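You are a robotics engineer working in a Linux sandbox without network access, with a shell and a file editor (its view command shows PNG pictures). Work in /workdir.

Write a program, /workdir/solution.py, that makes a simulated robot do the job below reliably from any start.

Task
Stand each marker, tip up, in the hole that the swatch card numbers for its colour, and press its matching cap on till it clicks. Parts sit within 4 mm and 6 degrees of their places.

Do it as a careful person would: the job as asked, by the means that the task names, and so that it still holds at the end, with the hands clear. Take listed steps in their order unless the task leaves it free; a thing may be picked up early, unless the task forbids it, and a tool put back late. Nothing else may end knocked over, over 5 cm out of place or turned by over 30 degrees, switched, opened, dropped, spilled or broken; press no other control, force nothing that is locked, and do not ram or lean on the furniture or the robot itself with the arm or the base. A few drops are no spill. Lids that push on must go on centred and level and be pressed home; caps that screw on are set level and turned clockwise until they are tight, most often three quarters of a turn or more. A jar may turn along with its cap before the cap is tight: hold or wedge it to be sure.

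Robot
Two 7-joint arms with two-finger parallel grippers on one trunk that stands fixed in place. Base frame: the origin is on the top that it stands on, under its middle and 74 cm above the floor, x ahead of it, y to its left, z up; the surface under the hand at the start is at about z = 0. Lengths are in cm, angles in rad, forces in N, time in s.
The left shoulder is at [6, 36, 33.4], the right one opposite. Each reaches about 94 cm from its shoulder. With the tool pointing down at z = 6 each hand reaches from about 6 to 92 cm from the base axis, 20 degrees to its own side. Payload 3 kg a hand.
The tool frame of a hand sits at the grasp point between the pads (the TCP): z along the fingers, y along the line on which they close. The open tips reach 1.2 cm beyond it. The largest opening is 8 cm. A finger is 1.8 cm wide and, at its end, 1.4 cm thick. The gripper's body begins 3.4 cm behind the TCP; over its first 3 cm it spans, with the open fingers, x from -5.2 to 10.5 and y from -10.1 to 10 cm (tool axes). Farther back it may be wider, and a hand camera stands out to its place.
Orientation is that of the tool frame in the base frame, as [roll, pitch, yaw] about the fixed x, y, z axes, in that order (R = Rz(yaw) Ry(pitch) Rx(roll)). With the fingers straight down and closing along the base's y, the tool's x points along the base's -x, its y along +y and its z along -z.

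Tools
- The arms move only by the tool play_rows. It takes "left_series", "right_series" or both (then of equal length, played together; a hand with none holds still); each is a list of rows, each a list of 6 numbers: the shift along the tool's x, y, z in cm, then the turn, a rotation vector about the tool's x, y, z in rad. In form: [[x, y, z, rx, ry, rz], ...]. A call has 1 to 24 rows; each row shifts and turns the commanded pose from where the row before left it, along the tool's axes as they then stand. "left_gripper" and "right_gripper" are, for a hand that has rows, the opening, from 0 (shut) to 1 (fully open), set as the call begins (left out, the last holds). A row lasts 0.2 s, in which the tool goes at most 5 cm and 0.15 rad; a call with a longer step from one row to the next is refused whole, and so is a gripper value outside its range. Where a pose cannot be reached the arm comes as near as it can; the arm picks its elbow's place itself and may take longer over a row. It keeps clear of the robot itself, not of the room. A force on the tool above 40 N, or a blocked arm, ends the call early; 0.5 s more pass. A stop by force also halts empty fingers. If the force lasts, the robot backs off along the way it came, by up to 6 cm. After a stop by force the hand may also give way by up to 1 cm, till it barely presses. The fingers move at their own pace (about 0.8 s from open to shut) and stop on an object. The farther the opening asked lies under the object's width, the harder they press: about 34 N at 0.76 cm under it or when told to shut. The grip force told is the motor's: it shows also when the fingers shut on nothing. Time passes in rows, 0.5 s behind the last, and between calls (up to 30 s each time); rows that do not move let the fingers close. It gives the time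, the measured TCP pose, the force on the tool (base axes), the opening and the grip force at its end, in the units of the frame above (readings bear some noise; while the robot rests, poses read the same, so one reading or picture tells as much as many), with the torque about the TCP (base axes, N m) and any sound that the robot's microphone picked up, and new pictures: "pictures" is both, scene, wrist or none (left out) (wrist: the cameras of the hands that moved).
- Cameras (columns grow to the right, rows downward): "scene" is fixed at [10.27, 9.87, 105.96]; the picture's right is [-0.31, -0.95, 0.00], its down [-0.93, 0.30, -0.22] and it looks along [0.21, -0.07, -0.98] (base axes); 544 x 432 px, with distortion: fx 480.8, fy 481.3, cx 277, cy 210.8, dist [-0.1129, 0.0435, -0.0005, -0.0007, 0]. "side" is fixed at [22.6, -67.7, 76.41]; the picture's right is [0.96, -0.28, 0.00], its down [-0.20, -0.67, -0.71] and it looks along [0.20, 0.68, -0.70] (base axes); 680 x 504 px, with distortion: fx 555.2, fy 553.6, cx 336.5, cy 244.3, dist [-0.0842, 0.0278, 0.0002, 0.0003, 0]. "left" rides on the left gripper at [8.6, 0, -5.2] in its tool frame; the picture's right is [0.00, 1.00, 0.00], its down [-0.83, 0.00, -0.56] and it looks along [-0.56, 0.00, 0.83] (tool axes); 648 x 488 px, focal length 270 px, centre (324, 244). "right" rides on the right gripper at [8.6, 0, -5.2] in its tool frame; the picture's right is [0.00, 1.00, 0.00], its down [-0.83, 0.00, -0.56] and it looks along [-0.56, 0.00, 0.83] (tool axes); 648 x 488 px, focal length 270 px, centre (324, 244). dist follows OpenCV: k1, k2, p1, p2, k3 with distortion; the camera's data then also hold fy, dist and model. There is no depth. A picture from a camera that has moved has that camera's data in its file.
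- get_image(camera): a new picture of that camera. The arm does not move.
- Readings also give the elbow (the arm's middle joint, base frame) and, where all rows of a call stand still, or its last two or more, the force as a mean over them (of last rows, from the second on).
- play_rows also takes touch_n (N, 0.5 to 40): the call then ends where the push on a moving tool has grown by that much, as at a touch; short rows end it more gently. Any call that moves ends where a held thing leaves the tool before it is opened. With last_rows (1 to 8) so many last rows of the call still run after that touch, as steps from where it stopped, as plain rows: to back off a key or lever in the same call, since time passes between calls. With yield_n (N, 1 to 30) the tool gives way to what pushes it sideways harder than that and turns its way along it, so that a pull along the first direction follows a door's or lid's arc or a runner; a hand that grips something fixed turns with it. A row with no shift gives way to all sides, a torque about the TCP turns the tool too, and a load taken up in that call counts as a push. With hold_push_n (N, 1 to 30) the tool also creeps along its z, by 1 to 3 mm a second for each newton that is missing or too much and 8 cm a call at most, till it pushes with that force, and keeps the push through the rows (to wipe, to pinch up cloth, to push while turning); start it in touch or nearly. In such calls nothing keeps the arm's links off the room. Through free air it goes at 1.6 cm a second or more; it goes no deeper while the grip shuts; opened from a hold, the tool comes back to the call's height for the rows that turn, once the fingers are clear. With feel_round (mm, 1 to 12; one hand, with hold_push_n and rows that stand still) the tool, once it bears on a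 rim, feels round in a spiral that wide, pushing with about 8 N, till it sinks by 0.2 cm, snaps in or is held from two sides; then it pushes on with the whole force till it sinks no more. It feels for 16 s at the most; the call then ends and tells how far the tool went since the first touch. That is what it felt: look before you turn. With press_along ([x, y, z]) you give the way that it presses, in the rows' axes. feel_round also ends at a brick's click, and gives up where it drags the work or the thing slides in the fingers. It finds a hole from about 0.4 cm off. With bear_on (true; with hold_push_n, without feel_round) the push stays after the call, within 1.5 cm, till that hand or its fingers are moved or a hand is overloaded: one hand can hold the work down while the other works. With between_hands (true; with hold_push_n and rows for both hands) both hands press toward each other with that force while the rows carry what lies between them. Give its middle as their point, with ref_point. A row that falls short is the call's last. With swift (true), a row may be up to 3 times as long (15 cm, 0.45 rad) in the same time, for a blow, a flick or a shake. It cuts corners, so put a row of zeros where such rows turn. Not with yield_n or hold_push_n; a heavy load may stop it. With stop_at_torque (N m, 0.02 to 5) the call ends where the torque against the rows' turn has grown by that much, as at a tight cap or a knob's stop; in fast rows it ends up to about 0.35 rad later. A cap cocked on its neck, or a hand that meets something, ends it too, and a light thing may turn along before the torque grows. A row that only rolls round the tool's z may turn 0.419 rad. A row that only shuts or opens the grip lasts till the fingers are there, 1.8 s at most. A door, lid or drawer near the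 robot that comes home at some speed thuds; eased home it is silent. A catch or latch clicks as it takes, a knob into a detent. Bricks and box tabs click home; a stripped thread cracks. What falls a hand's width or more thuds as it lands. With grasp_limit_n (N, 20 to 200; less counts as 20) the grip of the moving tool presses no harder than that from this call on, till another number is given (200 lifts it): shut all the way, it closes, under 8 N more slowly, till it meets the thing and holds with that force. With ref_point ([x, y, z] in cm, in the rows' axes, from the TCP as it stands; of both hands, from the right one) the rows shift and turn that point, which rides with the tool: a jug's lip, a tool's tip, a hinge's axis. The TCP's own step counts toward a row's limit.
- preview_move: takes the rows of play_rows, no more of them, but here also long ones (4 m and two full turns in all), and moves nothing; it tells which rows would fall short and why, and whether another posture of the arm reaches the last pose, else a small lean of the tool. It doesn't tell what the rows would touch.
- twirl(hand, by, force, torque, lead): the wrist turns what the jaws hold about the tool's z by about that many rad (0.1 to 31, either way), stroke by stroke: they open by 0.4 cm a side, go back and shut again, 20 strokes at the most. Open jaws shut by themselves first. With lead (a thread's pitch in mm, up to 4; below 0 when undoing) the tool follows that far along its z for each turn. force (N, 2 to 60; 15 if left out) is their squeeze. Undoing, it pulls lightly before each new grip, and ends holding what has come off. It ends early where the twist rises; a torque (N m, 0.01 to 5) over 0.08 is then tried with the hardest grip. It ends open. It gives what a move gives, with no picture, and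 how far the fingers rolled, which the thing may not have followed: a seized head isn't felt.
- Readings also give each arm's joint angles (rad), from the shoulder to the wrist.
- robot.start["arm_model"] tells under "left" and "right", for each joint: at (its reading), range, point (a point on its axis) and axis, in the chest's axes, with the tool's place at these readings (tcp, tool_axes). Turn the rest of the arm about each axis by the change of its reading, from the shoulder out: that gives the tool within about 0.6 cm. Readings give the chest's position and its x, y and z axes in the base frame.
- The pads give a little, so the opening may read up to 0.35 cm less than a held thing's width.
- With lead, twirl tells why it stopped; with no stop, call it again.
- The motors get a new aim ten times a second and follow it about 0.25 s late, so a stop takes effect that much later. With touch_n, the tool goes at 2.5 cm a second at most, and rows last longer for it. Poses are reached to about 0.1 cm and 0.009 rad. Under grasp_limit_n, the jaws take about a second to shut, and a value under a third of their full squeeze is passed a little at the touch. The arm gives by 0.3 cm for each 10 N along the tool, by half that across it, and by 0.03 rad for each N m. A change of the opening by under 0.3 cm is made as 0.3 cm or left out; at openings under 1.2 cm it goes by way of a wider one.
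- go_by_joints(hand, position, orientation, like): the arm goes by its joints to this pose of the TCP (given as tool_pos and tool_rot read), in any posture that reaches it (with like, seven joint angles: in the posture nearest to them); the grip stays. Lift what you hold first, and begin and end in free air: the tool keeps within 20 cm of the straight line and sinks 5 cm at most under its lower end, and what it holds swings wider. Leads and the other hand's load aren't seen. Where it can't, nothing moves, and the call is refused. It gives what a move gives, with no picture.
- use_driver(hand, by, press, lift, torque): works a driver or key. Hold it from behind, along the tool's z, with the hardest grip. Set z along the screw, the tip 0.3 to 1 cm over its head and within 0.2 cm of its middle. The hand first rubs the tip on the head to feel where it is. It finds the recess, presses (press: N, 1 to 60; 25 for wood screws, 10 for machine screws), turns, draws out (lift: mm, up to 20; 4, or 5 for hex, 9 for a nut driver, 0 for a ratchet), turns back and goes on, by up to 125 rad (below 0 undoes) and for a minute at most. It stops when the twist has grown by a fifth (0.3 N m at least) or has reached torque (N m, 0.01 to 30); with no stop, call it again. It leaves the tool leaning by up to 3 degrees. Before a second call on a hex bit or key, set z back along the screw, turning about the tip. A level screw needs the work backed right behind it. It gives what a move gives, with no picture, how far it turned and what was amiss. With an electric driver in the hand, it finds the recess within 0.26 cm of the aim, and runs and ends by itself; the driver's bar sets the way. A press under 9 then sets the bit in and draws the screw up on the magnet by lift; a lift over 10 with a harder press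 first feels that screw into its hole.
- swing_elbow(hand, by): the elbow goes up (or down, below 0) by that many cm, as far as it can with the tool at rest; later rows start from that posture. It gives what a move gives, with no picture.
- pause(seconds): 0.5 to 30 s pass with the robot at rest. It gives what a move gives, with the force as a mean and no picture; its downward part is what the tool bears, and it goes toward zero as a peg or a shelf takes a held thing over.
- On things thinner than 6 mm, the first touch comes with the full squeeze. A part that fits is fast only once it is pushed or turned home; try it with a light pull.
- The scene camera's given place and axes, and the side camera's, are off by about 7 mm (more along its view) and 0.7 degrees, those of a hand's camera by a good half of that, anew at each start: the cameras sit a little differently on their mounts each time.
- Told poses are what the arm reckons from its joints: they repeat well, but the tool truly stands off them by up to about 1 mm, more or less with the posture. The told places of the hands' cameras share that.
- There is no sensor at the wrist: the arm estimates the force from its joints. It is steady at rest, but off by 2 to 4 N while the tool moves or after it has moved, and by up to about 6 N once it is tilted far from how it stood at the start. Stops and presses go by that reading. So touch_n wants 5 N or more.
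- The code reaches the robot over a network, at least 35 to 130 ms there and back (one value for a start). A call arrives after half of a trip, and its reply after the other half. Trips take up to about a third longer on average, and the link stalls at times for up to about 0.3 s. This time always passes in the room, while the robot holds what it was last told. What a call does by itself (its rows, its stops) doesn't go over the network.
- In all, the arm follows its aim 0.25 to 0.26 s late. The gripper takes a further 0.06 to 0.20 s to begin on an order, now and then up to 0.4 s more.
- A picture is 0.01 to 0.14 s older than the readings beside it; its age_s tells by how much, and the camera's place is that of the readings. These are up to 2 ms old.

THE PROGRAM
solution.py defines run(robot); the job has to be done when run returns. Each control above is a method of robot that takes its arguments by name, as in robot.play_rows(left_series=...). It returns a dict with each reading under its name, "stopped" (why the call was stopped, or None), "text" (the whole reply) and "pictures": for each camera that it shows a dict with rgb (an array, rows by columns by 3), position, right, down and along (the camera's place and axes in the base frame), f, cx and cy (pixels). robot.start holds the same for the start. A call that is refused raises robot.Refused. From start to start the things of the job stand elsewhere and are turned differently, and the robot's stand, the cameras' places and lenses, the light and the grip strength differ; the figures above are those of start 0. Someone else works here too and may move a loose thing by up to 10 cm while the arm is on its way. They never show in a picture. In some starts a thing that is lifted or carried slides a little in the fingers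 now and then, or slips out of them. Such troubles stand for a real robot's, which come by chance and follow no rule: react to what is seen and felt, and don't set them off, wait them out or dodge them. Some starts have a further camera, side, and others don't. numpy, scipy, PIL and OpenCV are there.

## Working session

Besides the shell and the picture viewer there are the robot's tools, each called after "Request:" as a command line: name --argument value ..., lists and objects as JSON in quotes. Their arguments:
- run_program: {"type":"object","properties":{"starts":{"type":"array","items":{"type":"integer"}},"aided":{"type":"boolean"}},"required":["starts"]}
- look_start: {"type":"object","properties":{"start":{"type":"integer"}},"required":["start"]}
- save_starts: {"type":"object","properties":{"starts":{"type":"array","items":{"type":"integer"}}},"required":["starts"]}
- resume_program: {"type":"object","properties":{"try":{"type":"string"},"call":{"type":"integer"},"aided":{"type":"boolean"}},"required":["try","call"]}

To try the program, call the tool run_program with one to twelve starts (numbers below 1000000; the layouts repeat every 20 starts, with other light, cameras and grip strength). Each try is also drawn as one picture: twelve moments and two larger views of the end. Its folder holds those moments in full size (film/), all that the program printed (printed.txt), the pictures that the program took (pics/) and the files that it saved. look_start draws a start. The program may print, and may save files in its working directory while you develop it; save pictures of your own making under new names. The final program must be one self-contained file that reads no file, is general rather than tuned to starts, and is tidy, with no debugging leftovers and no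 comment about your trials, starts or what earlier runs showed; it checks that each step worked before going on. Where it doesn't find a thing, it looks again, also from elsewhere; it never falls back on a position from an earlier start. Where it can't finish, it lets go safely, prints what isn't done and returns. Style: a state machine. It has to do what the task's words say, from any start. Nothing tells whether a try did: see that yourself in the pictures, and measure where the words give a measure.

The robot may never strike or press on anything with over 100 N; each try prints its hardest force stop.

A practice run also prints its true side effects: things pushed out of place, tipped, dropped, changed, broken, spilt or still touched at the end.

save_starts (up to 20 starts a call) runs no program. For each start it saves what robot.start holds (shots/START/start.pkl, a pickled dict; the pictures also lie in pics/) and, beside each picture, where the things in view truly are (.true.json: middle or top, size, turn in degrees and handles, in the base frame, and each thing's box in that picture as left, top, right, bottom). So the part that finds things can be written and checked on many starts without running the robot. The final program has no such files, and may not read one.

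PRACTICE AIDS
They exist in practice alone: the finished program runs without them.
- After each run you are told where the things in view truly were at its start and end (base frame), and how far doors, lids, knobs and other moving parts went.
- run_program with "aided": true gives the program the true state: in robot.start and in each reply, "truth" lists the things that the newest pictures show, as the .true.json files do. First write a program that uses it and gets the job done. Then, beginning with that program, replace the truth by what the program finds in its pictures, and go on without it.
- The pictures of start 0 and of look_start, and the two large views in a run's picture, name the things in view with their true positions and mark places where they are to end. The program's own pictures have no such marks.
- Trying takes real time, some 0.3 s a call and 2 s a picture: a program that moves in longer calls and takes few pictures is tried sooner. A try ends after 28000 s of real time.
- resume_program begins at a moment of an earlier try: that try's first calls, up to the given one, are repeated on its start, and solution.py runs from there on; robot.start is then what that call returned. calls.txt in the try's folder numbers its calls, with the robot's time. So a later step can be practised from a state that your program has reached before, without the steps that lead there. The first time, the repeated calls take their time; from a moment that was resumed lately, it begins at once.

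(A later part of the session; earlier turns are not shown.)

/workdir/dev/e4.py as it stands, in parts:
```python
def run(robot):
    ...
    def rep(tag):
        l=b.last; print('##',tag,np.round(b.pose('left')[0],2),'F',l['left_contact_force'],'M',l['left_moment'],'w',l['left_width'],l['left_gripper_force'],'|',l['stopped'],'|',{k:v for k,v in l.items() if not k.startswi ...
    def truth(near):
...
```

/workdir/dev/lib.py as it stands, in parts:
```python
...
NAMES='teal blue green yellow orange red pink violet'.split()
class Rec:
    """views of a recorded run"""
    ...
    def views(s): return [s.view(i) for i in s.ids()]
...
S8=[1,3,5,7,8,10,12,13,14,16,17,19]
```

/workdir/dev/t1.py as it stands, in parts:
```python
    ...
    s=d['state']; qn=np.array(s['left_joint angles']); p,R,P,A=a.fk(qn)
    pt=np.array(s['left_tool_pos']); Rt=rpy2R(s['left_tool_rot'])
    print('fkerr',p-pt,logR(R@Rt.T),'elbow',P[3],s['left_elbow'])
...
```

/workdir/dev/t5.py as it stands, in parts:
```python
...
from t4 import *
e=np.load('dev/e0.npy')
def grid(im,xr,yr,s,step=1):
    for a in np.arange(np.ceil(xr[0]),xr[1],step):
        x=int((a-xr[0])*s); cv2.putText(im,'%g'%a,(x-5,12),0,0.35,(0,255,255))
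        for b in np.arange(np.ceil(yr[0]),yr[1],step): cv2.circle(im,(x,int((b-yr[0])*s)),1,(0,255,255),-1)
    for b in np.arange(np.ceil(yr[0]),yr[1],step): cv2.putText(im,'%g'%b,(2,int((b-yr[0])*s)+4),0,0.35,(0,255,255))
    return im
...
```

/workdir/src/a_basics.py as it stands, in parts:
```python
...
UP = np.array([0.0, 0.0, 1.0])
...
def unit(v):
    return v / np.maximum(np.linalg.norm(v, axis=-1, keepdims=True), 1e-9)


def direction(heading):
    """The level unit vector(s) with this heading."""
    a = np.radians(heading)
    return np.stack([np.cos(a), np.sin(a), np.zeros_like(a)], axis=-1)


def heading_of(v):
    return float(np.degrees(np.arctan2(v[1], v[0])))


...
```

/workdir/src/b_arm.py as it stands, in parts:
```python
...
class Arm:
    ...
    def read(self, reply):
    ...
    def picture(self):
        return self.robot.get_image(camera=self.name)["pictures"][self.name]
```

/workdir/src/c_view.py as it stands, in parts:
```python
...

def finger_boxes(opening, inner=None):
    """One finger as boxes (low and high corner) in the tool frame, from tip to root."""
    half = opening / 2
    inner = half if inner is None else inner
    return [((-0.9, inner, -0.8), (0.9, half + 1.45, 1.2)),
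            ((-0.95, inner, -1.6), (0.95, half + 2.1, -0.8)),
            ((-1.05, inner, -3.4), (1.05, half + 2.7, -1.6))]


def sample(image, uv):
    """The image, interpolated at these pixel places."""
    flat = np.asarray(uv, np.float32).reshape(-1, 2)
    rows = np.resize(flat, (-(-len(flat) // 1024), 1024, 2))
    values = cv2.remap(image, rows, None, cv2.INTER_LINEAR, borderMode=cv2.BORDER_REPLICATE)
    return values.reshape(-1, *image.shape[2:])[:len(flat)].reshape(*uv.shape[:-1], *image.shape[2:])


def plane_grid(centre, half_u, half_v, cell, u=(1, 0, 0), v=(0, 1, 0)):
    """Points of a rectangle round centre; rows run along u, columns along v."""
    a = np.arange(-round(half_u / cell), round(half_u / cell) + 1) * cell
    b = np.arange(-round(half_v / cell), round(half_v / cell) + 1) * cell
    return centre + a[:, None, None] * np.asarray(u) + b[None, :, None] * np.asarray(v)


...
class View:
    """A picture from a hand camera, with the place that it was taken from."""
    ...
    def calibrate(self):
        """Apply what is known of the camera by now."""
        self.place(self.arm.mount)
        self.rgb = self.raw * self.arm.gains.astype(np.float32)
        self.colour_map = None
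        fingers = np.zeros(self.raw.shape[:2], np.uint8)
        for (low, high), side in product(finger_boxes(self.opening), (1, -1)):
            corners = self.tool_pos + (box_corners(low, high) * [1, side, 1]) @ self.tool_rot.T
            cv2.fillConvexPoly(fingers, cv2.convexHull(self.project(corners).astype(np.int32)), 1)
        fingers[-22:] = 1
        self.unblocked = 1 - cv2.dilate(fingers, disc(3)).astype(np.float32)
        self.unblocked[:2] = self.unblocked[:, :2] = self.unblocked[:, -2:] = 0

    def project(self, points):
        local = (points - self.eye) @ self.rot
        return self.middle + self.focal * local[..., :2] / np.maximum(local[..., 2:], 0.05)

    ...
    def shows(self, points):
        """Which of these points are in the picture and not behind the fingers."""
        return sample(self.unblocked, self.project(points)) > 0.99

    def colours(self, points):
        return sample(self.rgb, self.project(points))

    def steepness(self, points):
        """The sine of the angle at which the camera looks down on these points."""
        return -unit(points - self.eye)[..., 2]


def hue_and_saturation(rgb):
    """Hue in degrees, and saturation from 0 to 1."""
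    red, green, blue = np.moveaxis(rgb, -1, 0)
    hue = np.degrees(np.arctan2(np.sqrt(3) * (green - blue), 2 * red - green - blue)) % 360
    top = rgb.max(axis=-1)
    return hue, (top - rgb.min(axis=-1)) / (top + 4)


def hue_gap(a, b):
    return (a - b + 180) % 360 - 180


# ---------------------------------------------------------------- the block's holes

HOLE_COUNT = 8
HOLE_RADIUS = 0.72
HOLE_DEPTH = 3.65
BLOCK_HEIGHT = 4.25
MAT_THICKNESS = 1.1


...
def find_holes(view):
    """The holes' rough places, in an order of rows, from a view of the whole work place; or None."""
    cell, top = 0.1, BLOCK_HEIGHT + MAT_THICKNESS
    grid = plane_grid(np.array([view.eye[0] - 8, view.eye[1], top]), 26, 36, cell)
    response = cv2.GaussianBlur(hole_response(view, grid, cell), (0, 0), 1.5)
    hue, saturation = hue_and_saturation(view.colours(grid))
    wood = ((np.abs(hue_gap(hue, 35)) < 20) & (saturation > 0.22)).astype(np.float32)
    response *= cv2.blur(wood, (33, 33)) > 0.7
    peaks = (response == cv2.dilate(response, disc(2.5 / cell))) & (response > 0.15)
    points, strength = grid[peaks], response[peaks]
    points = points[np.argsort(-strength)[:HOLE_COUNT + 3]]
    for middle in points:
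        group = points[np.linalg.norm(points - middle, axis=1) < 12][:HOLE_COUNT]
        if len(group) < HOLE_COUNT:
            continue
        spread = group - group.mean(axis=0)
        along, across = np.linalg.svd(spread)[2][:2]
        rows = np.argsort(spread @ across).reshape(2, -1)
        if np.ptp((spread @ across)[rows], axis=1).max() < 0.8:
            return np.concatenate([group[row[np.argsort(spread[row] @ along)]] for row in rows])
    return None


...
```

View /workdir/dev/m1.png

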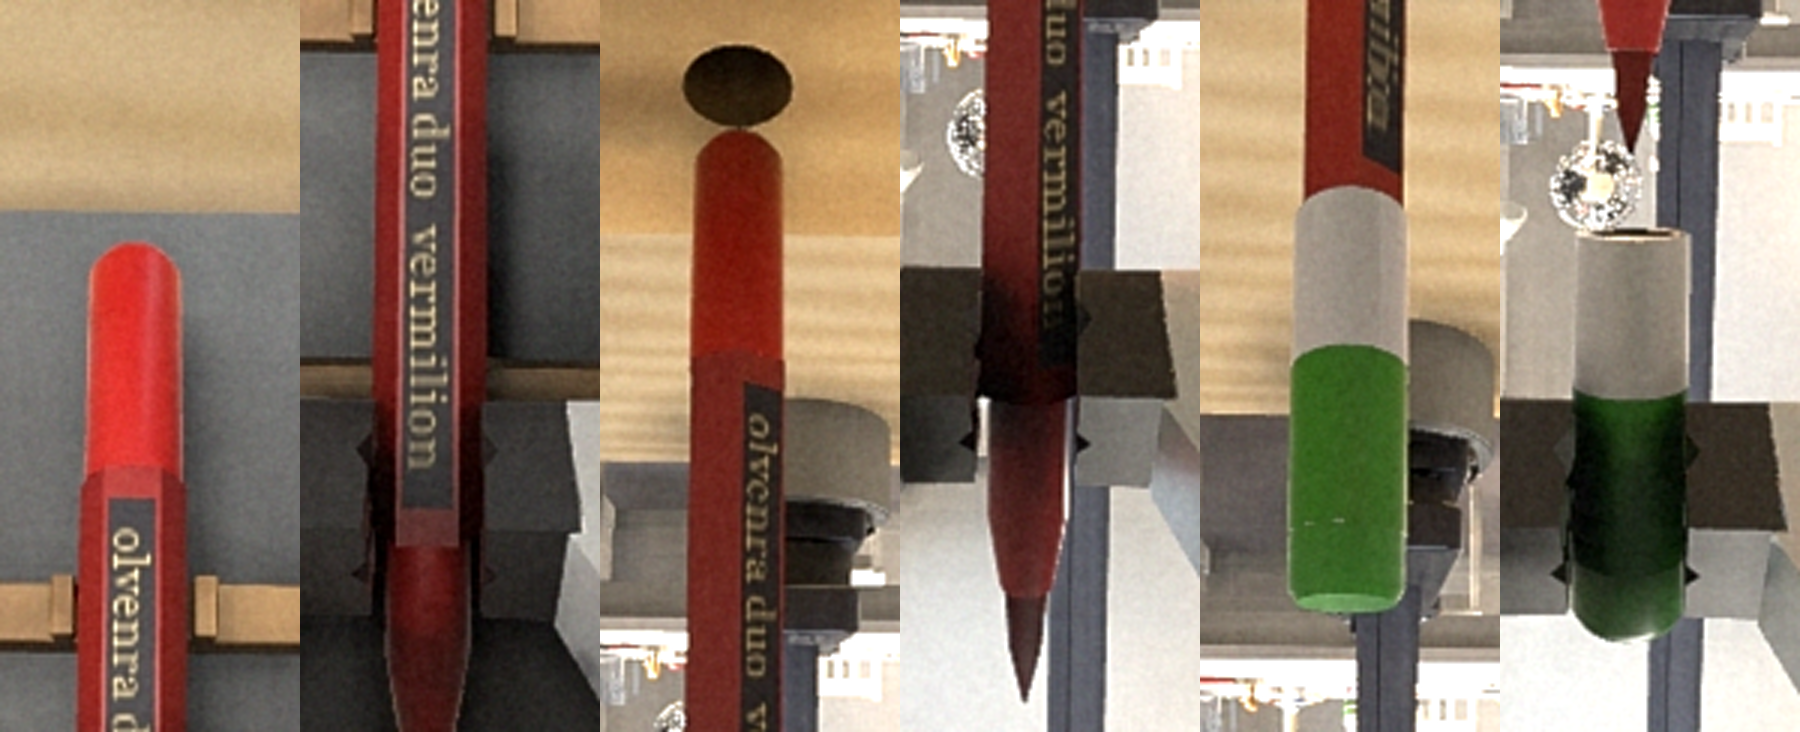

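```bash
cd /workdir && python3 - <<'E'
s=open('src/c_view.py').read()
old=s[s.index("def finger_boxes"):s.index("def sample")]
new='''def finger_boxes(opening):
    """One finger as boxes (low and high corner) in the tool frame, from tip to root."""
    half = opening / 2
    return [((-0.9, half, -0.8), (0.9, half + 1.45, 1.2)),
            ((-0.95, half + 0.2, -1.6), (0.95, half + 2.1, -0.8)),
            ((-1.05, half + 0.6, -3.4), (1.05, half + 2.7, -1.6))]


'''
s=s.replace(old,new).replace("        self.colour_map = None\n","")
s=s.replace('''def hue_gap(a, b):
    return (a - b + 180) % 360 - 180
''','''def hue_gap(a, b):
    return (a - b + 180) % 360 - 180


def ramp(value, low, high):
    return np.clip((value - low) / (high - low), 0, 1)


def wooden(rgb):
    hue, saturation = hue_and_saturation(rgb)
    return (np.abs(hue_gap(hue, 35)) < 9) & (saturation > 0.17)
''')
s=s.replace('''    hue, saturation = hue_and_saturation(view.colours(grid))
    wood = ((np.abs(hue_gap(hue, 35)) < 20) & (saturation > 0.22)).astype(np.float32)
    response *= cv2.blur(wood, (33, 33)) > 0.7
''','''    hue, saturation = hue_and_saturation(view.colours(grid))
    warm = (np.abs(hue_gap(hue, 35)) < 20) & (saturation > 0.22)
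    response *= cv2.blur(warm.astype(np.float32), (33, 33)) > 0.7
''')
open('src/c_view.py','w').write(s)
E
cat > src/d_parts.py <<'E'

# ---------------------------------------------------------------- markers and caps in pictures

class Colour(namedtuple("Colour", "hue saturation")):
    def match(self, rgb):
        """From 0 to 1: how well these pixels fit the colour, in light or shade."""
        hue, saturation = hue_and_saturation(rgb)
        near = np.exp(-(hue_gap(hue, self.hue) / 8.5) ** 4)
        return near * ramp(saturation, 0.4 * self.saturation, 0.68 * self.saturation)


def neutral(rgb):
    return 1 - ramp(hue_and_saturation(rgb)[1], 0.14, 0.28)


class Axis(namedtuple("Axis", "end way")):
    """Where a part is: the end that goes down (a marker's tail, a cap's mouth) and the way to its other end."""

    def at(self, station):
        return self.end + np.asarray(station)[..., None] * self.way

    def in_frame(self, pos, rot):
        return Axis((self.end - pos) @ rot, self.way @ rot)

    def from_frame(self, pos, rot):
        return Axis(pos + rot @ self.end, rot @ self.way)


# sides: (station, radius, kind of edge) along the outline.  rims: (station, radius, kind, +1 where it faces
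# the far end).  skin, white, around: (station, sideways) of spots that show its colour, are white, are off it.
Shape = namedtuple("Shape", "name length radius profile sides rims skin white around anchor turn_step")
PAINT, FACETS, WHITE, STEP = range(4)


def marker_shape():
    profile = np.array([(0, 0.6), (3.0, 0.6), (3.1, 0.66), (10.9, 0.66), (11.0, 0.5), (12.35, 0.5),
                        (13.25, 0.3), (13.3, 0.22), (14.3, 0.03)])
    stations = [*np.arange(0.3, 2.8, 0.3), *np.arange(3.5, 10.8, 0.6), *np.arange(11.3, 13.1, 0.3), 13.5, 13.75]
    sides = [(s, np.interp(s, *profile.T), FACETS if 3 < s < 11 else PAINT) for s in stations]
    rims = [(0.03, 0.58, PAINT, -1), (13.25, 0.27, STEP, 1)]
    skin = [*product((0.4, 1.0, 1.7, 2.4), (-0.35, 0, 0.35)), *product((11.3, 11.9, 12.4), (-0.2, 0.2)), (12.9, 0)]
    around = [*product((0.5, 2, 4, 7, 10), (-1.15, 1.15)), *product((13.2, 13.7), (-0.65, 0.65)),
              *product((-0.5, -0.9, 14.8), (-0.3, 0.3))]
    return Shape("marker", 14.3, 0.62, profile, np.array(sides), rims, np.array(skin), None, np.array(around), 1.5, 3.0)


def cap_shape():
    profile = np.array([(0, 0.7), (4.6, 0.7)])
    sides = [(s, 0.7, WHITE if s < 1.8 else PAINT) for s in (*np.arange(0.25, 1.6, 0.25), *np.arange(2.1, 4.4, 0.25))]
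    rims = [(0.0, 0.69, WHITE, -1), (1.8, 0.7, PAINT, -1), (4.55, 0.66, PAINT, 1)]
    skin = [*product((2.2, 2.7, 3.2, 3.7, 4.2), (-0.4, 0, 0.4))]
    white = [*product((0.4, 0.9, 1.4), (-0.35, 0, 0.35))]
    around = [*product((2.2, 3.2, 4.2), (-1.15, 1.15)), *product((5.15, 5.5), (-0.3, 0.3))]
    return Shape("cap", 4.6, 0.7, profile, np.array(sides), rims, np.array(skin), np.array(white), np.array(around), 3.2, 10.0)


MARKER, CAP = marker_shape(), cap_shape()


def likeness(view, shape, colour, ends, ways):
    """From 0 to 1 for each of these axes: how much the picture looks as if the part were there."""
    ends, ways = np.atleast_2d(ends), np.atleast_2d(ways)
    sideways = unit(np.cross(ways, view.eye - ends))

    def look(spots):
        points = ends[:, None] + spots[:, :1] * ways[:, None] + spots[:, 1:] * sideways[:, None]
        uv = view.project(points)
        return sample(view.rgb, uv), sample(view.unblocked, uv)

    def mean(values, seen, unseen):
        return ((values * seen).sum(axis=1) + 0.2 * unseen * (1 - seen).sum(axis=1)) / (0.8 * seen + 0.2).sum(axis=1)

    skin, skin_seen = look(shape.skin)
    around, around_seen = look(shape.around)
    score = mean(colour.match(skin), skin_seen, 0) * (1 - mean(colour.match(around), around_seen, 0.3)) ** 2
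    if shape.white is not None:
        white, white_seen = look(shape.white)
        shade = np.median(skin.min(axis=-1), axis=1)[:, None] + 15
        bright = ramp(white.mean(axis=-1), shade, 1.35 * np.maximum(shade, np.median(around.mean(axis=-1), axis=1)[:, None]))
        score *= 0.1 + 0.9 * mean(neutral(white) * (0.4 + 0.6 * bright), white_seen, 0)
    return score


def search_picture(view, shape, colour, grid):
    """The best guess at a lying part whose coloured end is at one of these points: (likeness, axis)."""
    seeds = grid[(colour.match(view.colours(grid)) > 0.5) & view.shows(grid)]
    if not len(seeds):
        return 0.0, None
    seeds = seeds[::1 + len(seeds) // 400]
    ways = np.tile(direction(np.arange(0, 360, shape.turn_step)), (len(seeds), 1))
    ends = np.repeat(seeds, len(ways) // len(seeds), axis=0) - shape.anchor * ways
    scores = likeness(view, shape, colour, ends, ways)
    best = scores.argmax()
    return scores[best], Axis(ends[best], ways[best])


def outline(view, shape, axis):
    """The edges that a part shows: stations, offsets from its axis, kinds and outward normals in the picture."""
    to_eye = view.eye - axis.end
    eye_station = to_eye @ axis.way
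    facing = to_eye - eye_station * axis.way
    distance, facing = max(np.linalg.norm(facing), 1.0), unit(facing)
    beside = np.cross(axis.way, facing)
    edges = []
    for (station, radius, kind), side in product(shape.sides, (1, -1)):
        lean = radius / distance
        offset = radius * (lean * facing + side * np.sqrt(1 - lean ** 2) * beside)
        edges.append((station, offset, kind, axis.way, side * beside))
    for (station, radius, kind, faces), angle in product(shape.rims, np.radians([-45, -22, 0, 22, 45])):
        open_end = min(station, shape.length - station) < 0.1 and (eye_station - station) * faces > 0
        front = -facing if open_end else facing
        offset = radius * (np.cos(angle) * front + np.sin(angle) * beside)
        edges.append((station, offset, kind, np.cos(angle) * beside - np.sin(angle) * front, faces * axis.way))
    stations, offsets, kinds, tangents, outwards = map(np.array, zip(*edges))
    points = axis.at(stations) + offsets
    uv = view.project(points)
    normals = unit(view.project(points + 0.01 * tangents) - uv)[:, ::-1] * [1, -1]
    normals *= np.sign(((view.project(points + 0.01 * outwards) - uv) * normals).sum(axis=1))[:, None]
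    seen = view.shows(points)
    return stations[seen], offsets[seen], kinds[seen], normals[seen]


def trace_edges(view, colour, uv, normals, kinds, reach):
    """Look along each normal for the edge that belongs there: its place and a weight from 0 to 1."""
    steps = np.arange(-reach - 4, reach + 4.1, 0.5)
    line = uv[:, None] + steps[:, None] * normals[:, None]
    along = normals[:, None, ::-1] * [1, -1]
    rgb = sum(sample(view.rgb, line + k * along) for k in (-1.2, 0, 1.2)) / 3
    tone = np.sqrt(rgb + 4)
    change = np.linalg.norm(tone[:, 2:] - tone[:, :-2], axis=-1)[:, 7:-7]
    own = np.where((kinds == WHITE)[:, None], neutral(rgb), colour.match(rgb))
    own = cv2.blur(own.astype(np.float32), (5, 1))
    inside, outside = own[:, 3:-13], own[:, 13:-3]
    gate = np.where((kinds >= WHITE)[:, None], inside, np.maximum(inside - outside, 0))
    score = change * gate * np.exp(-0.5 * (steps[8:-8] / (reach + 1)) ** 2)
    rows, best = np.arange(len(uv)), score[:, 1:-1].argmax(axis=1) + 1
    for _ in range(2):
        best = np.clip(best + np.argmax([change[rows, best + k] for k in (-1, 0, 1)], axis=0) - 1, 1, change.shape[1] - 2)
    before, peak, after = (change[rows, best + k] for k in (-1, 0, 1))
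    fine = np.clip(0.5 * (after - before) / np.maximum(2 * peak - before - after, 1e-3), -0.5, 0.5)
    return uv + (steps[8:-8][best] + 0.5 * fine)[:, None] * normals, ramp(score.max(axis=1), 0.1, 0.6)


def fit_outline(views, shape, colour, axis, beliefs, doubt):
    """Fit a part's outline to the views, from a guess that is within doubt cm.

    A belief (station, way, value, tolerance) says where a point of its axis lies along some way.
    Gives the axis and the share of the outline that the pictures bear out.
    """
    support = 0.0
    for share in (1.0, 0.6, 0.3, 0.12, 0.0, 0.0):
        traces = []
        for view in views:
            stations, offsets, kinds, normals = outline(view, shape, axis)
            if len(stations) < 6:
                continue
            scale = view.focal / np.linalg.norm(axis.at(shape.length / 2) - view.eye)
            uv = view.project(axis.at(stations) + offsets)
            found, weights = trace_edges(view, colour, uv, normals, kinds, np.ceil(2 + share * doubt * scale))
            traces.append((view, stations, offsets, kinds, normals, found, weights, scale))
        if not traces:
            return axis, 0.0
        start = axis
        swings = np.linalg.svd(start.way[None])[2][1:]

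        def moved(x):
            return Axis(start.end + x[:3], unit(start.way + x[3:5] @ swings / shape.length))

        def errors(x):
            # Each view may sit a little off, and its edges and the barrel's facets look a little wide or narrow.
            trial, misses, doubts = moved(x), [], [x[:5] / 20]
            for trace, (du, dv, wide, facets) in zip(traces, x[5:].reshape(-1, 4)):
                view, stations, offsets, kinds, normals, found, _, scale = trace
                uv = view.project(trial.at(stations) + offsets) + [du, dv]
                misses.append(((uv - found) * normals).sum(axis=1) + wide * (kinds != STEP) + facets * (kinds == FACETS))
                slack = 0.04 * scale if len(traces) > 1 else 0.01
                doubts.append([du / slack, dv / slack, wide / 0.35, facets / (0.05 * scale)])
            doubts.append([(trial.at(s) @ way - value) / tolerance for s, way, value, tolerance in beliefs])
            return np.concatenate(misses), np.concatenate(doubts)

        x = np.zeros(5 + 4 * len(traces))
        strength = np.concatenate([trace[6] for trace in traces])
        misses, doubts = errors(x)
        slopes = np.array([np.concatenate(errors(x + d)) for d in 1e-3 * np.eye(len(x))]).T
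        slopes = (slopes - np.r_[misses, doubts][:, None]) / 1e-3
        for spread in np.geomspace(1 + 1.5 * share * doubt * traces[0][7], 0.8, 8):
            weights = np.r_[np.sqrt(strength) / (1 + (misses / spread) ** 2) / 0.9, np.ones(len(doubts))]
            x -= np.linalg.lstsq(slopes * weights[:, None], np.r_[misses, doubts] * weights, rcond=None)[0]
            misses, doubts = errors(x)
        axis = moved(x)
        support = float(np.mean(np.minimum(2 * strength, 1) * (np.abs(misses) < 1.3)))
    return axis, support

E
cat > dev/v3.py <<'E'
exec(open('/workdir/dev/lib.py').read())
cal=pickle.load(open('dev/cal8.pkl','rb'))
COL=[Colour(h%360,s) for h,s in zip((-177,-133,109,52,22,1,-21,-84),(.76,.72,.65,.85,.83,.76,.48,.61))]
def load(s):
    r=Rec(f'runs/008_start{s}'); H,m=cal[s]
    for n,a in r.arms.items(): a.mount=m[n]
    V=r.views(); J=H.mean(0); G=plane_grid(J+[9,0,-4.2],2,12,0.3)
    for a in r.arms.values():
        g=np.median([np.median(v.colours(G[v.shows(G)]),0) for v in V if v.arm is a and v.shows(G).mean()>.3],0); a.gains=g.mean()/g
    for v in V: v.calibrate()
    return r,V,H
def tru(t,shape):
    w=direction(t['yaw']+(90. if shape is CAP else -90.)); return Axis(np.array(t['centre'])-w*shape.length/2,w)
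if __name__=='__main__':
  E=[]
  for s in S8:
    r,V,H=load(s); J=H.mean(0); T=r.start['truth']; t0=time.time()
    for shape,TT in((MARKER,T[:8]),(CAP,T[8:])):
        o=[]
        for k,t in enumerate(TT):
            G=plane_grid(J+[6,0,-3.2],17,44,0.35).reshape(-1,3); G=G[G[:,0]<J[0]+21.5+3*(abs(G[:,1]-J[1])>22)+4*(abs(G[:,1]-J[1])>24)]
            c=[search_picture(v,shape,COL[k],G) for v in (V[0],V[2],V[8])]
            sc,ax=max(c,key=lambda c:c[0])
            if ax is None: o.append('none'); continue
            vs=[v for v in V if v.shows(ax.at(np.array([0,shape.length]))).all() and v.steepness(ax.end)>0.6]
            ax,sup=fit_outline(vs,shape,COL[k],ax,[(0,UP,2,1),(shape.length,UP,2,1)],0.7)
            g=tru(t,shape); e=ax.at(shape.length/2)-g.at(shape.length/2); an=hue_gap(heading_of(ax.way),heading_of(g.way))
            E.append((shape is CAP,*e,an,np.degrees(ax.way[2]),sc,sup))
            if np.abs(e).max()>0.3 or abs(an)>10 or sc<0.5 or sup<0.6: print(s,shape.name,NAMES[k],'score %.2f sup %.2f'%(sc,sup),len(vs),e,round(an),t['centre'],t['yaw'],t['tilt'])
  E=np.array(E); print(time.time()-t0)
  for c in(0,1): X=E[E[:,0]==c,1:]; print(np.median(X,0),1.48*np.median(np.abs(X-np.median(X,0)),0),X[:,-2:].min(0))
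E
python3 dev/v3.py
```

```text
1 marker blue score 0.99 sup 0.78 5 [-0.14 -0.22 -0.34] 1 [26.6, -16.0, 2.5] 90.0 90
1 marker yellow score 1.00 sup 0.83 1 [-0.24  0.49 -0.51] 0 [26.6, 28.5, 2.5] 90.0 90
1 marker red score 1.00 sup 0.78 5 [-0.1   0.24 -0.36] -1 [26.6, 15.0, 2.5] 90.0 90
1 marker pink score 0.99 sup 0.80 1 [-0.33 -0.45 -0.59] 0 [26.6, -29.5, 2.5] 90.0 90
1 cap teal score 1.00 sup 0.98 3 [-0.03 -0.    0.01] 180 [40.5, -15.1, 1.8] -142.0 90
1 cap blue score 0.72 sup 0.32 7 [-20.65 -46.79   1.94] -93 [52.8, 30.4, 0.7] 173.0 90
1 cap green score 1.00 sup 0.96 4 [ 0.07 -0.03  0.  ] 179 [38.4, -11.7, 1.8] 82.0 90
3 marker yellow score 1.00 sup 0.86 1 [-0.23  0.56 -0.62] 0 [31.6, 33.5, 2.5] 90.0 90
3 marker orange score 0.96 sup 0.54 4 [-1.27 -0.06  0.04] -178 [31.7, -15.5, 2.5] 90.0 90
3 marker red score 1.00 sup 0.81 5 [-0.11  0.18 -0.32] -1 [31.6, 20.0, 2.5] 90.0 90
3 marker violet score 0.99 sup 0.75 3 [-0.13  0.29 -0.32] -1 [31.6, 29.0, 2.5] 90.0 90
3 cap blue score 1.00 sup 0.90 2 [-0.05 -0.05  0.53] -2 [41.8, 31.3, 1.8] 11.0 90
3 cap red score 0.99 sup 0.94 2 [0.03 0.06 0.02] -179 [35.5, 41.8, 0.7] -105.0 90
5 marker blue score 0.98 sup 0.75 5 [-0.17 -0.28 -0.31] 1 [26.6, -11.0, 2.5] 90.0 90
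5 marker green score 0.83 sup 0.57 3 [-1.27 -0.07  0.09] -177 [26.6, -20.0, 2.5] 90.0 90
5 marker yellow score 1.00 sup 0.87 1 [-0.29  0.63 -0.62] 0 [26.6, 33.5, 2.5] 90.0 90
5 marker violet score 0.97 sup 0.55 3 [-1.19  0.04 -0.01] 177 [26.6, 29.0, 2.5] 90.0 90
7 marker blue score 1.00 sup 0.80 5 [-0.13 -0.24 -0.41] 1 [31.6, -26.0, 2.5] 90.0 90
7 marker green score 0.94 sup 0.74 3 [-0.14 -0.32 -0.39] 1 [31.6, -35.0, 2.5] 90.0 90
7 marker orange score 0.99 sup 0.44 4 [-1.1  -0.48 -0.56] 175 [31.6, -30.5, 2.5] 90.0 90
7 marker pink score 0.98 sup 0.92 1 [-0.32 -0.77 -0.78] -1 [31.6, -39.5, 2.5] 90.0 90
8 marker blue score 0.99 sup 0.79 5 [-0.09 -0.18 -0.4 ] 1 [26.6, -16.0, 2.5] 90.0 90
8 marker green score 0.88 sup 0.74 2 [-0.06 -0.16 -0.37] 0 [26.6, -25.0, 2.5] 90.0 90
8 marker yellow score 1.00 sup 0.84 1 [-0.32  0.45 -0.57] 0 [26.6, 28.5, 2.5] 90.0 90
8 marker orange score 0.96 sup 0.75 3 [-0.1  -0.16 -0.33] 1 [26.6, -20.5, 2.5] 90.0 90
8 marker red score 0.98 sup 0.80 5 [-0.1   0.23 -0.33] -1 [26.6, 15.0, 2.5] 90.0 90
8 marker pink score 1.00 sup 0.86 1 [-0.25 -0.41 -0.66] 0 [26.6, -29.5, 2.5] 90.0 90
8 marker violet score 0.97 sup 0.68 3 [ 0.27 -0.25  0.39] -1 [26.6, 24.0, 2.5] 90.0 90
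8 cap orange score 0.99 sup 0.92 3 [-0.01 -0.05 -0.02] -179 [43.2, 36.6, 0.7] -30.0 90
10 marker orange score 0.98 sup 0.48 4 [-1.36 -0.    0.16] -177 [26.7, -30.5, 2.5] 90.0 90
10 marker pink score 0.99 sup 0.83 1 [-0.57 -0.89 -0.77] -1 [26.7, -39.5, 2.5] 90.0 90
10 cap blue score 1.00 sup 0.97 2 [-0.09 -0.05  0.03] 179 [30.3, 22.7, 1.8] -14.0 90
12 marker teal score 1.00 sup 0.77 4 [-0.14  0.34 -0.34] -1 [31.6, 24.5, 2.5] 90.0 90
12 marker blue score 0.99 sup 0.78 5 [-0.21 -0.15 -0.32] 1 [31.7, -11.0, 2.5] 90.0 90
12 marker yellow score 1.00 sup 0.97 1 [-0.29  0.66 -0.68] 0 [31.6, 33.5, 2.5] 90.0 90
12 marker red score 1.00 sup 0.78 5 [-0.12  0.31 -0.4 ] -1 [31.6, 20.0, 2.5] 90.0 90
12 marker pink score 1.00 sup 0.83 1 [-0.33 -0.36 -0.66] 0 [31.7, -24.5, 2.5] 90.0 90
12 marker violet score 0.97 sup 0.58 3 [-1.19  0.1   0.07] 177 [31.6, 29.0, 2.5] 90.0 90
12 cap yellow score 1.00 sup 0.90 4 [ 0.09  0.   -0.08] -11 [51.0, -15.3, 1.8] -101.0 90
13 marker yellow score 1.00 sup 0.88 1 [-0.24  0.46 -0.59] -1 [26.6, 23.5, 2.5] 90.0 90
13 marker orange score 0.99 sup 0.58 4 [-1.28  0.15  0.18] -177 [26.7, -25.5, 2.5] 90.0 90
13 marker pink score 1.00 sup 0.85 1 [-0.48 -0.61 -0.71] 0 [26.7, -34.5, 2.5] 90.0 90
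14 marker blue score 0.98 sup 0.79 5 [-0.16 -0.24 -0.3 ] 1 [26.6, -16.0, 2.5] 90.0 90
14 marker green score 0.99 sup 0.62 3 [-0.2  -0.37 -0.32] 2 [26.6, -25.0, 2.5] 90.0 90
14 marker pink score 0.97 sup 0.87 1 [-0.35 -0.51 -0.57] 0 [26.6, -29.5, 2.5] 90.0 90
14 cap green score 0.66 sup 0.34 3 [-24.81 -63.7    1.21] -135 [44.6, 38.2, 0.7] 43.0 90
16 marker blue score 1.00 sup 0.79 5 [-0.09 -0.2  -0.31] 0 [26.6, -16.0, 2.5] 90.0 90
16 marker yellow score 1.00 sup 0.96 1 [-0.3   0.56 -0.68] 0 [26.6, 28.5, 2.5] 90.0 90
16 marker orange score 0.99 sup 0.56 4 [-1.2   0.03  0.14] -178 [26.6, -20.5, 2.5] 90.0 90
16 marker pink score 1.00 sup 0.92 1 [-0.32 -0.58 -0.69] 0 [26.6, -29.5, 2.5] 90.0 90
16 marker violet score 0.97 sup 0.75 3 [ 0.13 -0.13  0.35] -2 [26.6, 24.0, 2.5] 90.0 90
16 cap orange score 0.99 sup 0.93 2 [ 0.11  0.11 -0.06] 180 [39.5, 35.8, 0.7] 111.0 90
17 marker blue score 0.98 sup 0.80 5 [-0.11 -0.23 -0.34] 1 [31.6, -21.0, 2.5] 90.0 90
17 marker orange score 0.97 sup 0.80 4 [-0.12 -0.32 -0.33] 1 [31.6, -25.5, 2.5] 90.0 90
17 marker pink score 1.00 sup 0.89 1 [-0.23 -0.61 -0.76] 0 [31.6, -34.5, 2.5] 90.0 90
17 cap orange score 1.00 sup 0.91 2 [-0.08 -0.22  0.37] -173 [33.8, 30.6, 1.3] 14.0 76
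19 marker blue score 0.95 sup 0.77 5 [-0.16 -0.19 -0.34] 1 [31.6, -21.0, 2.5] 90.0 90
19 marker green score 0.97 sup 0.60 3 [-0.18 -0.26 -0.32] 2 [31.6, -30.0, 2.5] 90.0 90
19 marker orange score 0.95 sup 0.80 4 [-0.15 -0.26 -0.31] 1 [31.6, -25.5, 2.5] 90.0 90
19 cap green score 0.80 sup 0.95 2 [ 0.12 -0.17  0.37] 180 [29.6, 30.7, 0.7] 109.0 90
7.1367034912109375
[-0.17 -0.01 -0.26 -0.05  0.63  0.99  0.76] [0.1  0.3  0.31 1.01 1.08 0.02 0.07] [0.83 0.44]
[ 0.01  0.    0.01 -0.19 -1.38  1.    0.95] [0.06 0.05 0.07 0.77 1.57 0.   0.03] [0.66 0.32]
```

```bash
cd /workdir && cat > dev/v4.py <<'E'
exec(open('/workdir/dev/v3.py').read().split("if __name__")[0])
from collections import defaultdict
for shape in (MARKER,CAP):
  R=defaultdict(list)
  for s in S8:
    r,V,H=load(s); T=r.start['truth']
    for k,t in enumerate(T[:8] if shape is MARKER else T[8:]):
        if t['centre'][2] not in(2.5,1.8): continue
        for v in V:
            g=tru(t,shape)
            if likeness(v,shape,COL[k],g.end,g.way)[0]<0.7: continue
            d=np.linalg.norm(v.eye-g.at(shape.length/2))
            if d>27 or not v.shows(g.at(np.array([0,shape.length]))).all() or v.steepness(g.end)<0.5: continue
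            z=t['centre'][2]
            ax,sup=fit_outline([v],shape,COL[k],g,[(0,UP,z,.01),(shape.length,UP,z,.01)],0.3)
            st,off,ki,no=outline(v,shape,ax); uv=v.project(ax.at(st)+off); f,w=trace_edges(v,COL[k],uv,no,ki,4)
            m=((f-uv)*no).sum(1)*d/v.focal
            for a,b,c,ww in zip(st,ki,m,w): R[(round(a,2),int(b))].append((c,ww))
  print(shape.name)
  for k in sorted(R):
    X=np.array(R[k]); g=X[:,1]>0.5
    print(k,len(X),'found %.2f  med %.3f mad %.3f'%(g.mean(),np.median(X[g,0]),1.48*np.median(np.abs(X[g,0]-np.median(X[g,0])))),end=' | ' if 3<k[0]<11 and shape is MARKER else '\n')
E
python3 dev/v4.py | cut -c1-400
```

```text
marker
(np.float64(0.03), 0) 245 found 0.99  med -0.298 mad 0.094
(np.float64(0.3), 0) 98 found 0.97  med -0.119 mad 0.068
(np.float64(0.6), 0) 98 found 1.00  med -0.062 mad 0.056
(np.float64(0.9), 0) 98 found 1.00  med -0.061 mad 0.052
(np.float64(1.2), 0) 98 found 1.00  med -0.054 mad 0.054
(np.float64(1.5), 0) 98 found 1.00  med -0.050 mad 0.059
(np.float64(1.8), 0) 98 found 1.00  med -0.026 mad 0.066
(np.float64(2.1), 0) 98 found 1.00  med -0.008 mad 0.076
(np.float64(2.4), 0) 98 found 1.00  med -0.009 mad 0.071
(np.float64(2.7), 0) 98 found 1.00  med 0.006 mad 0.072
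(np.float64(3.5), 1) 98 found 0.83  med -0.054 mad 0.032 | (np.float64(4.1), 1) 98 found 0.50  med -0.037 mad 0.051 | (np.float64(4.7), 1) 98 found 0.50  med 0.103 mad 0.068 | (np.float64(5.3), 1) 98 found 0.50  med -0.056 mad 0.033 | (np.float64(5.9), 1) 98 found 0.50  med -0.048 mad 0.029 | (np.float64(6.5), 1) 98 found 0.50  med -0.045 mad 0.018 | (np.float64(7.1), 1) 98 found 0.50  med -0.046 
(np.float64(11.6), 0) 98 found 1.00  med -0.062 mad 0.045
(np.float64(11.9), 0) 98 found 1.00  med -0.069 mad 0.035
(np.float64(12.2), 0) 98 found 1.00  med -0.085 mad 0.038
(np.float64(12.5), 0) 98 found 1.00  med -0.075 mad 0.054
(np.float64(12.8), 0) 98 found 1.00  med -0.050 mad 0.053
(np.float64(13.25), 3) 245 found 1.00  med -0.009 mad 0.016
(np.float64(13.5), 0) 98 found 1.00  med 0.059 mad 0.042
(np.float64(13.75), 0) 98 found 1.00  med 0.098 mad 0.056
cap
(np.float64(0.0), 2) 304 found 0.98  med 0.012 mad 0.052
(np.float64(0.25), 2) 121 found 0.99  med 0.010 mad 0.021
(np.float64(0.5), 2) 122 found 1.00  med 0.012 mad 0.019
(np.float64(0.75), 2) 122 found 1.00  med 0.016 mad 0.020
(np.float64(1.0), 2) 122 found 1.00  med 0.015 mad 0.021
(np.float64(1.25), 2) 122 found 1.00  med 0.012 mad 0.022
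(np.float64(1.5), 2) 122 found 0.99  med 0.015 mad 0.029
(np.float64(1.8), 0) 305 found 1.00  med -0.015 mad 0.024
(np.float64(2.1), 0) 122 found 0.97  med 0.010 mad 0.059
(np.float64(2.35), 0) 122 found 1.00  med -0.008 mad 0.067
(np.float64(2.6), 0) 122 found 1.00  med -0.002 mad 0.070
(np.float64(2.85), 0) 121 found 1.00  med -0.011 mad 0.070
(np.float64(3.1), 0) 121 found 1.00  med -0.011 mad 0.066
(np.float64(3.35), 0) 121 found 1.00  med -0.010 mad 0.061
(np.float64(3.6), 0) 121 found 1.00  med -0.011 mad 0.067
(np.float64(3.85), 0) 120 found 1.00  med -0.018 mad 0.059
(np.float64(4.1), 0) 120 found 1.00  med -0.026 mad 0.057
(np.float64(4.35), 0) 120 found 1.00  med -0.038 mad 0.066
(np.float64(4.55), 0) 300 found 1.00  med -0.012 mad 0.042
```

```bash
cd /workdir && cat > dev/v5.py <<'E'
exec(open('/workdir/dev/v3.py').read().split("if __name__")[0])
ims=[];A=[]
for s in S8:
    r,V,H=load(s); T=r.start['truth']; J=H.mean(0)
    for k in (1,5):
        g=tru(T[k],MARKER); g=Axis(np.array([J[0]-0.62-7.15,*g.end[1:]]),g.way)
        for v in V:
            d=np.linalg.norm(v.eye-g.at(7.))
            if d>30 or not v.shows(g.at(np.array([0,14.3]))).all() or v.steepness(g.end)<0.4: continue
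            st,off,ki,no=outline(v,MARKER,g); uv=v.project(g.at(st)+off); f,w=trace_edges(v,COL[k],uv,no,ki,6)
            def ax(i):
                P=g.at(st[i])+off[i]; sc=(v.project(P+0.01*g.way)-v.project(P))@no[i]/0.01; return ((f[i]-uv[i])@no[i])/sc
            i0=np.nonzero(st==0.03)[0]; i1=np.nonzero(st==13.25)[0]
            if len(i0)==5 and len(i1)==5:
                e=v.eye-g.end; D=np.linalg.norm(e[1:])
                A.append((round(np.degrees(np.arctan2(e[0],D))/5)*5,ax(i0[2]),(ax(i0[0])+ax(i0[4]))/2,ax(i1[2])))
A=np.array(A)
for a in np.unique(A[:,0]): X=A[A[:,0]==a]; print(a,len(X),np.median(X[:,1:],0),X[:,1:].std(0))
# close-ups
log=pickle.load(open('runs/006_start0/log.pkl','rb')); e0=np.load('dev/e0.npy')
class FA:
    mount=e0; gains=np.ones(3); name='left'
def mk(d):
    a=FA(); a.picture=lambda:d; st=d['state']; a.pos=np.array(st['left_tool_pos']); a.rot=Rotation.from_euler('xyz',st['left_tool_rot']).as_matrix(); a.width=st['left_width']; return View(a)
for i in (0,1,2):
    v=mk(log[i]); print(v.eye)
    G=plane_grid(np.array([31.6,14.95,2.5]),1.2,8,0.01,u=(0,1,0),v=(1,0,0)); im=bgr(v.colours(G)*1.4)
    for s in range(-8,9): 
        x=int(800+(s-0.15)*100); cv2.line(im,(x,0),(x,25),(0,255,255)); cv2.putText(im,str(s+7),(x+2,20),0,.5,(0,255,255))
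    ims.append(im)
cv2.imwrite('dev/m1.png',np.vstack(ims))
E
python3 dev/v5.py
```

```text
15.0 44 [ 0.1   0.15 -0.17] [0.05 0.04 0.04]
20.0 50 [ 0.13  0.18 -0.16] [0.05 0.04 0.03]
25.0 2 [ 0.12  0.17 -0.19] [0.01 0.01 0.  ]
35.0 12 [ 0.17  0.3  -0.19] [0.07 0.08 0.04]
[31.8  15.17 18.38]
[31.81 15.22 12.48]
[31.76 15.22 29.42]
```

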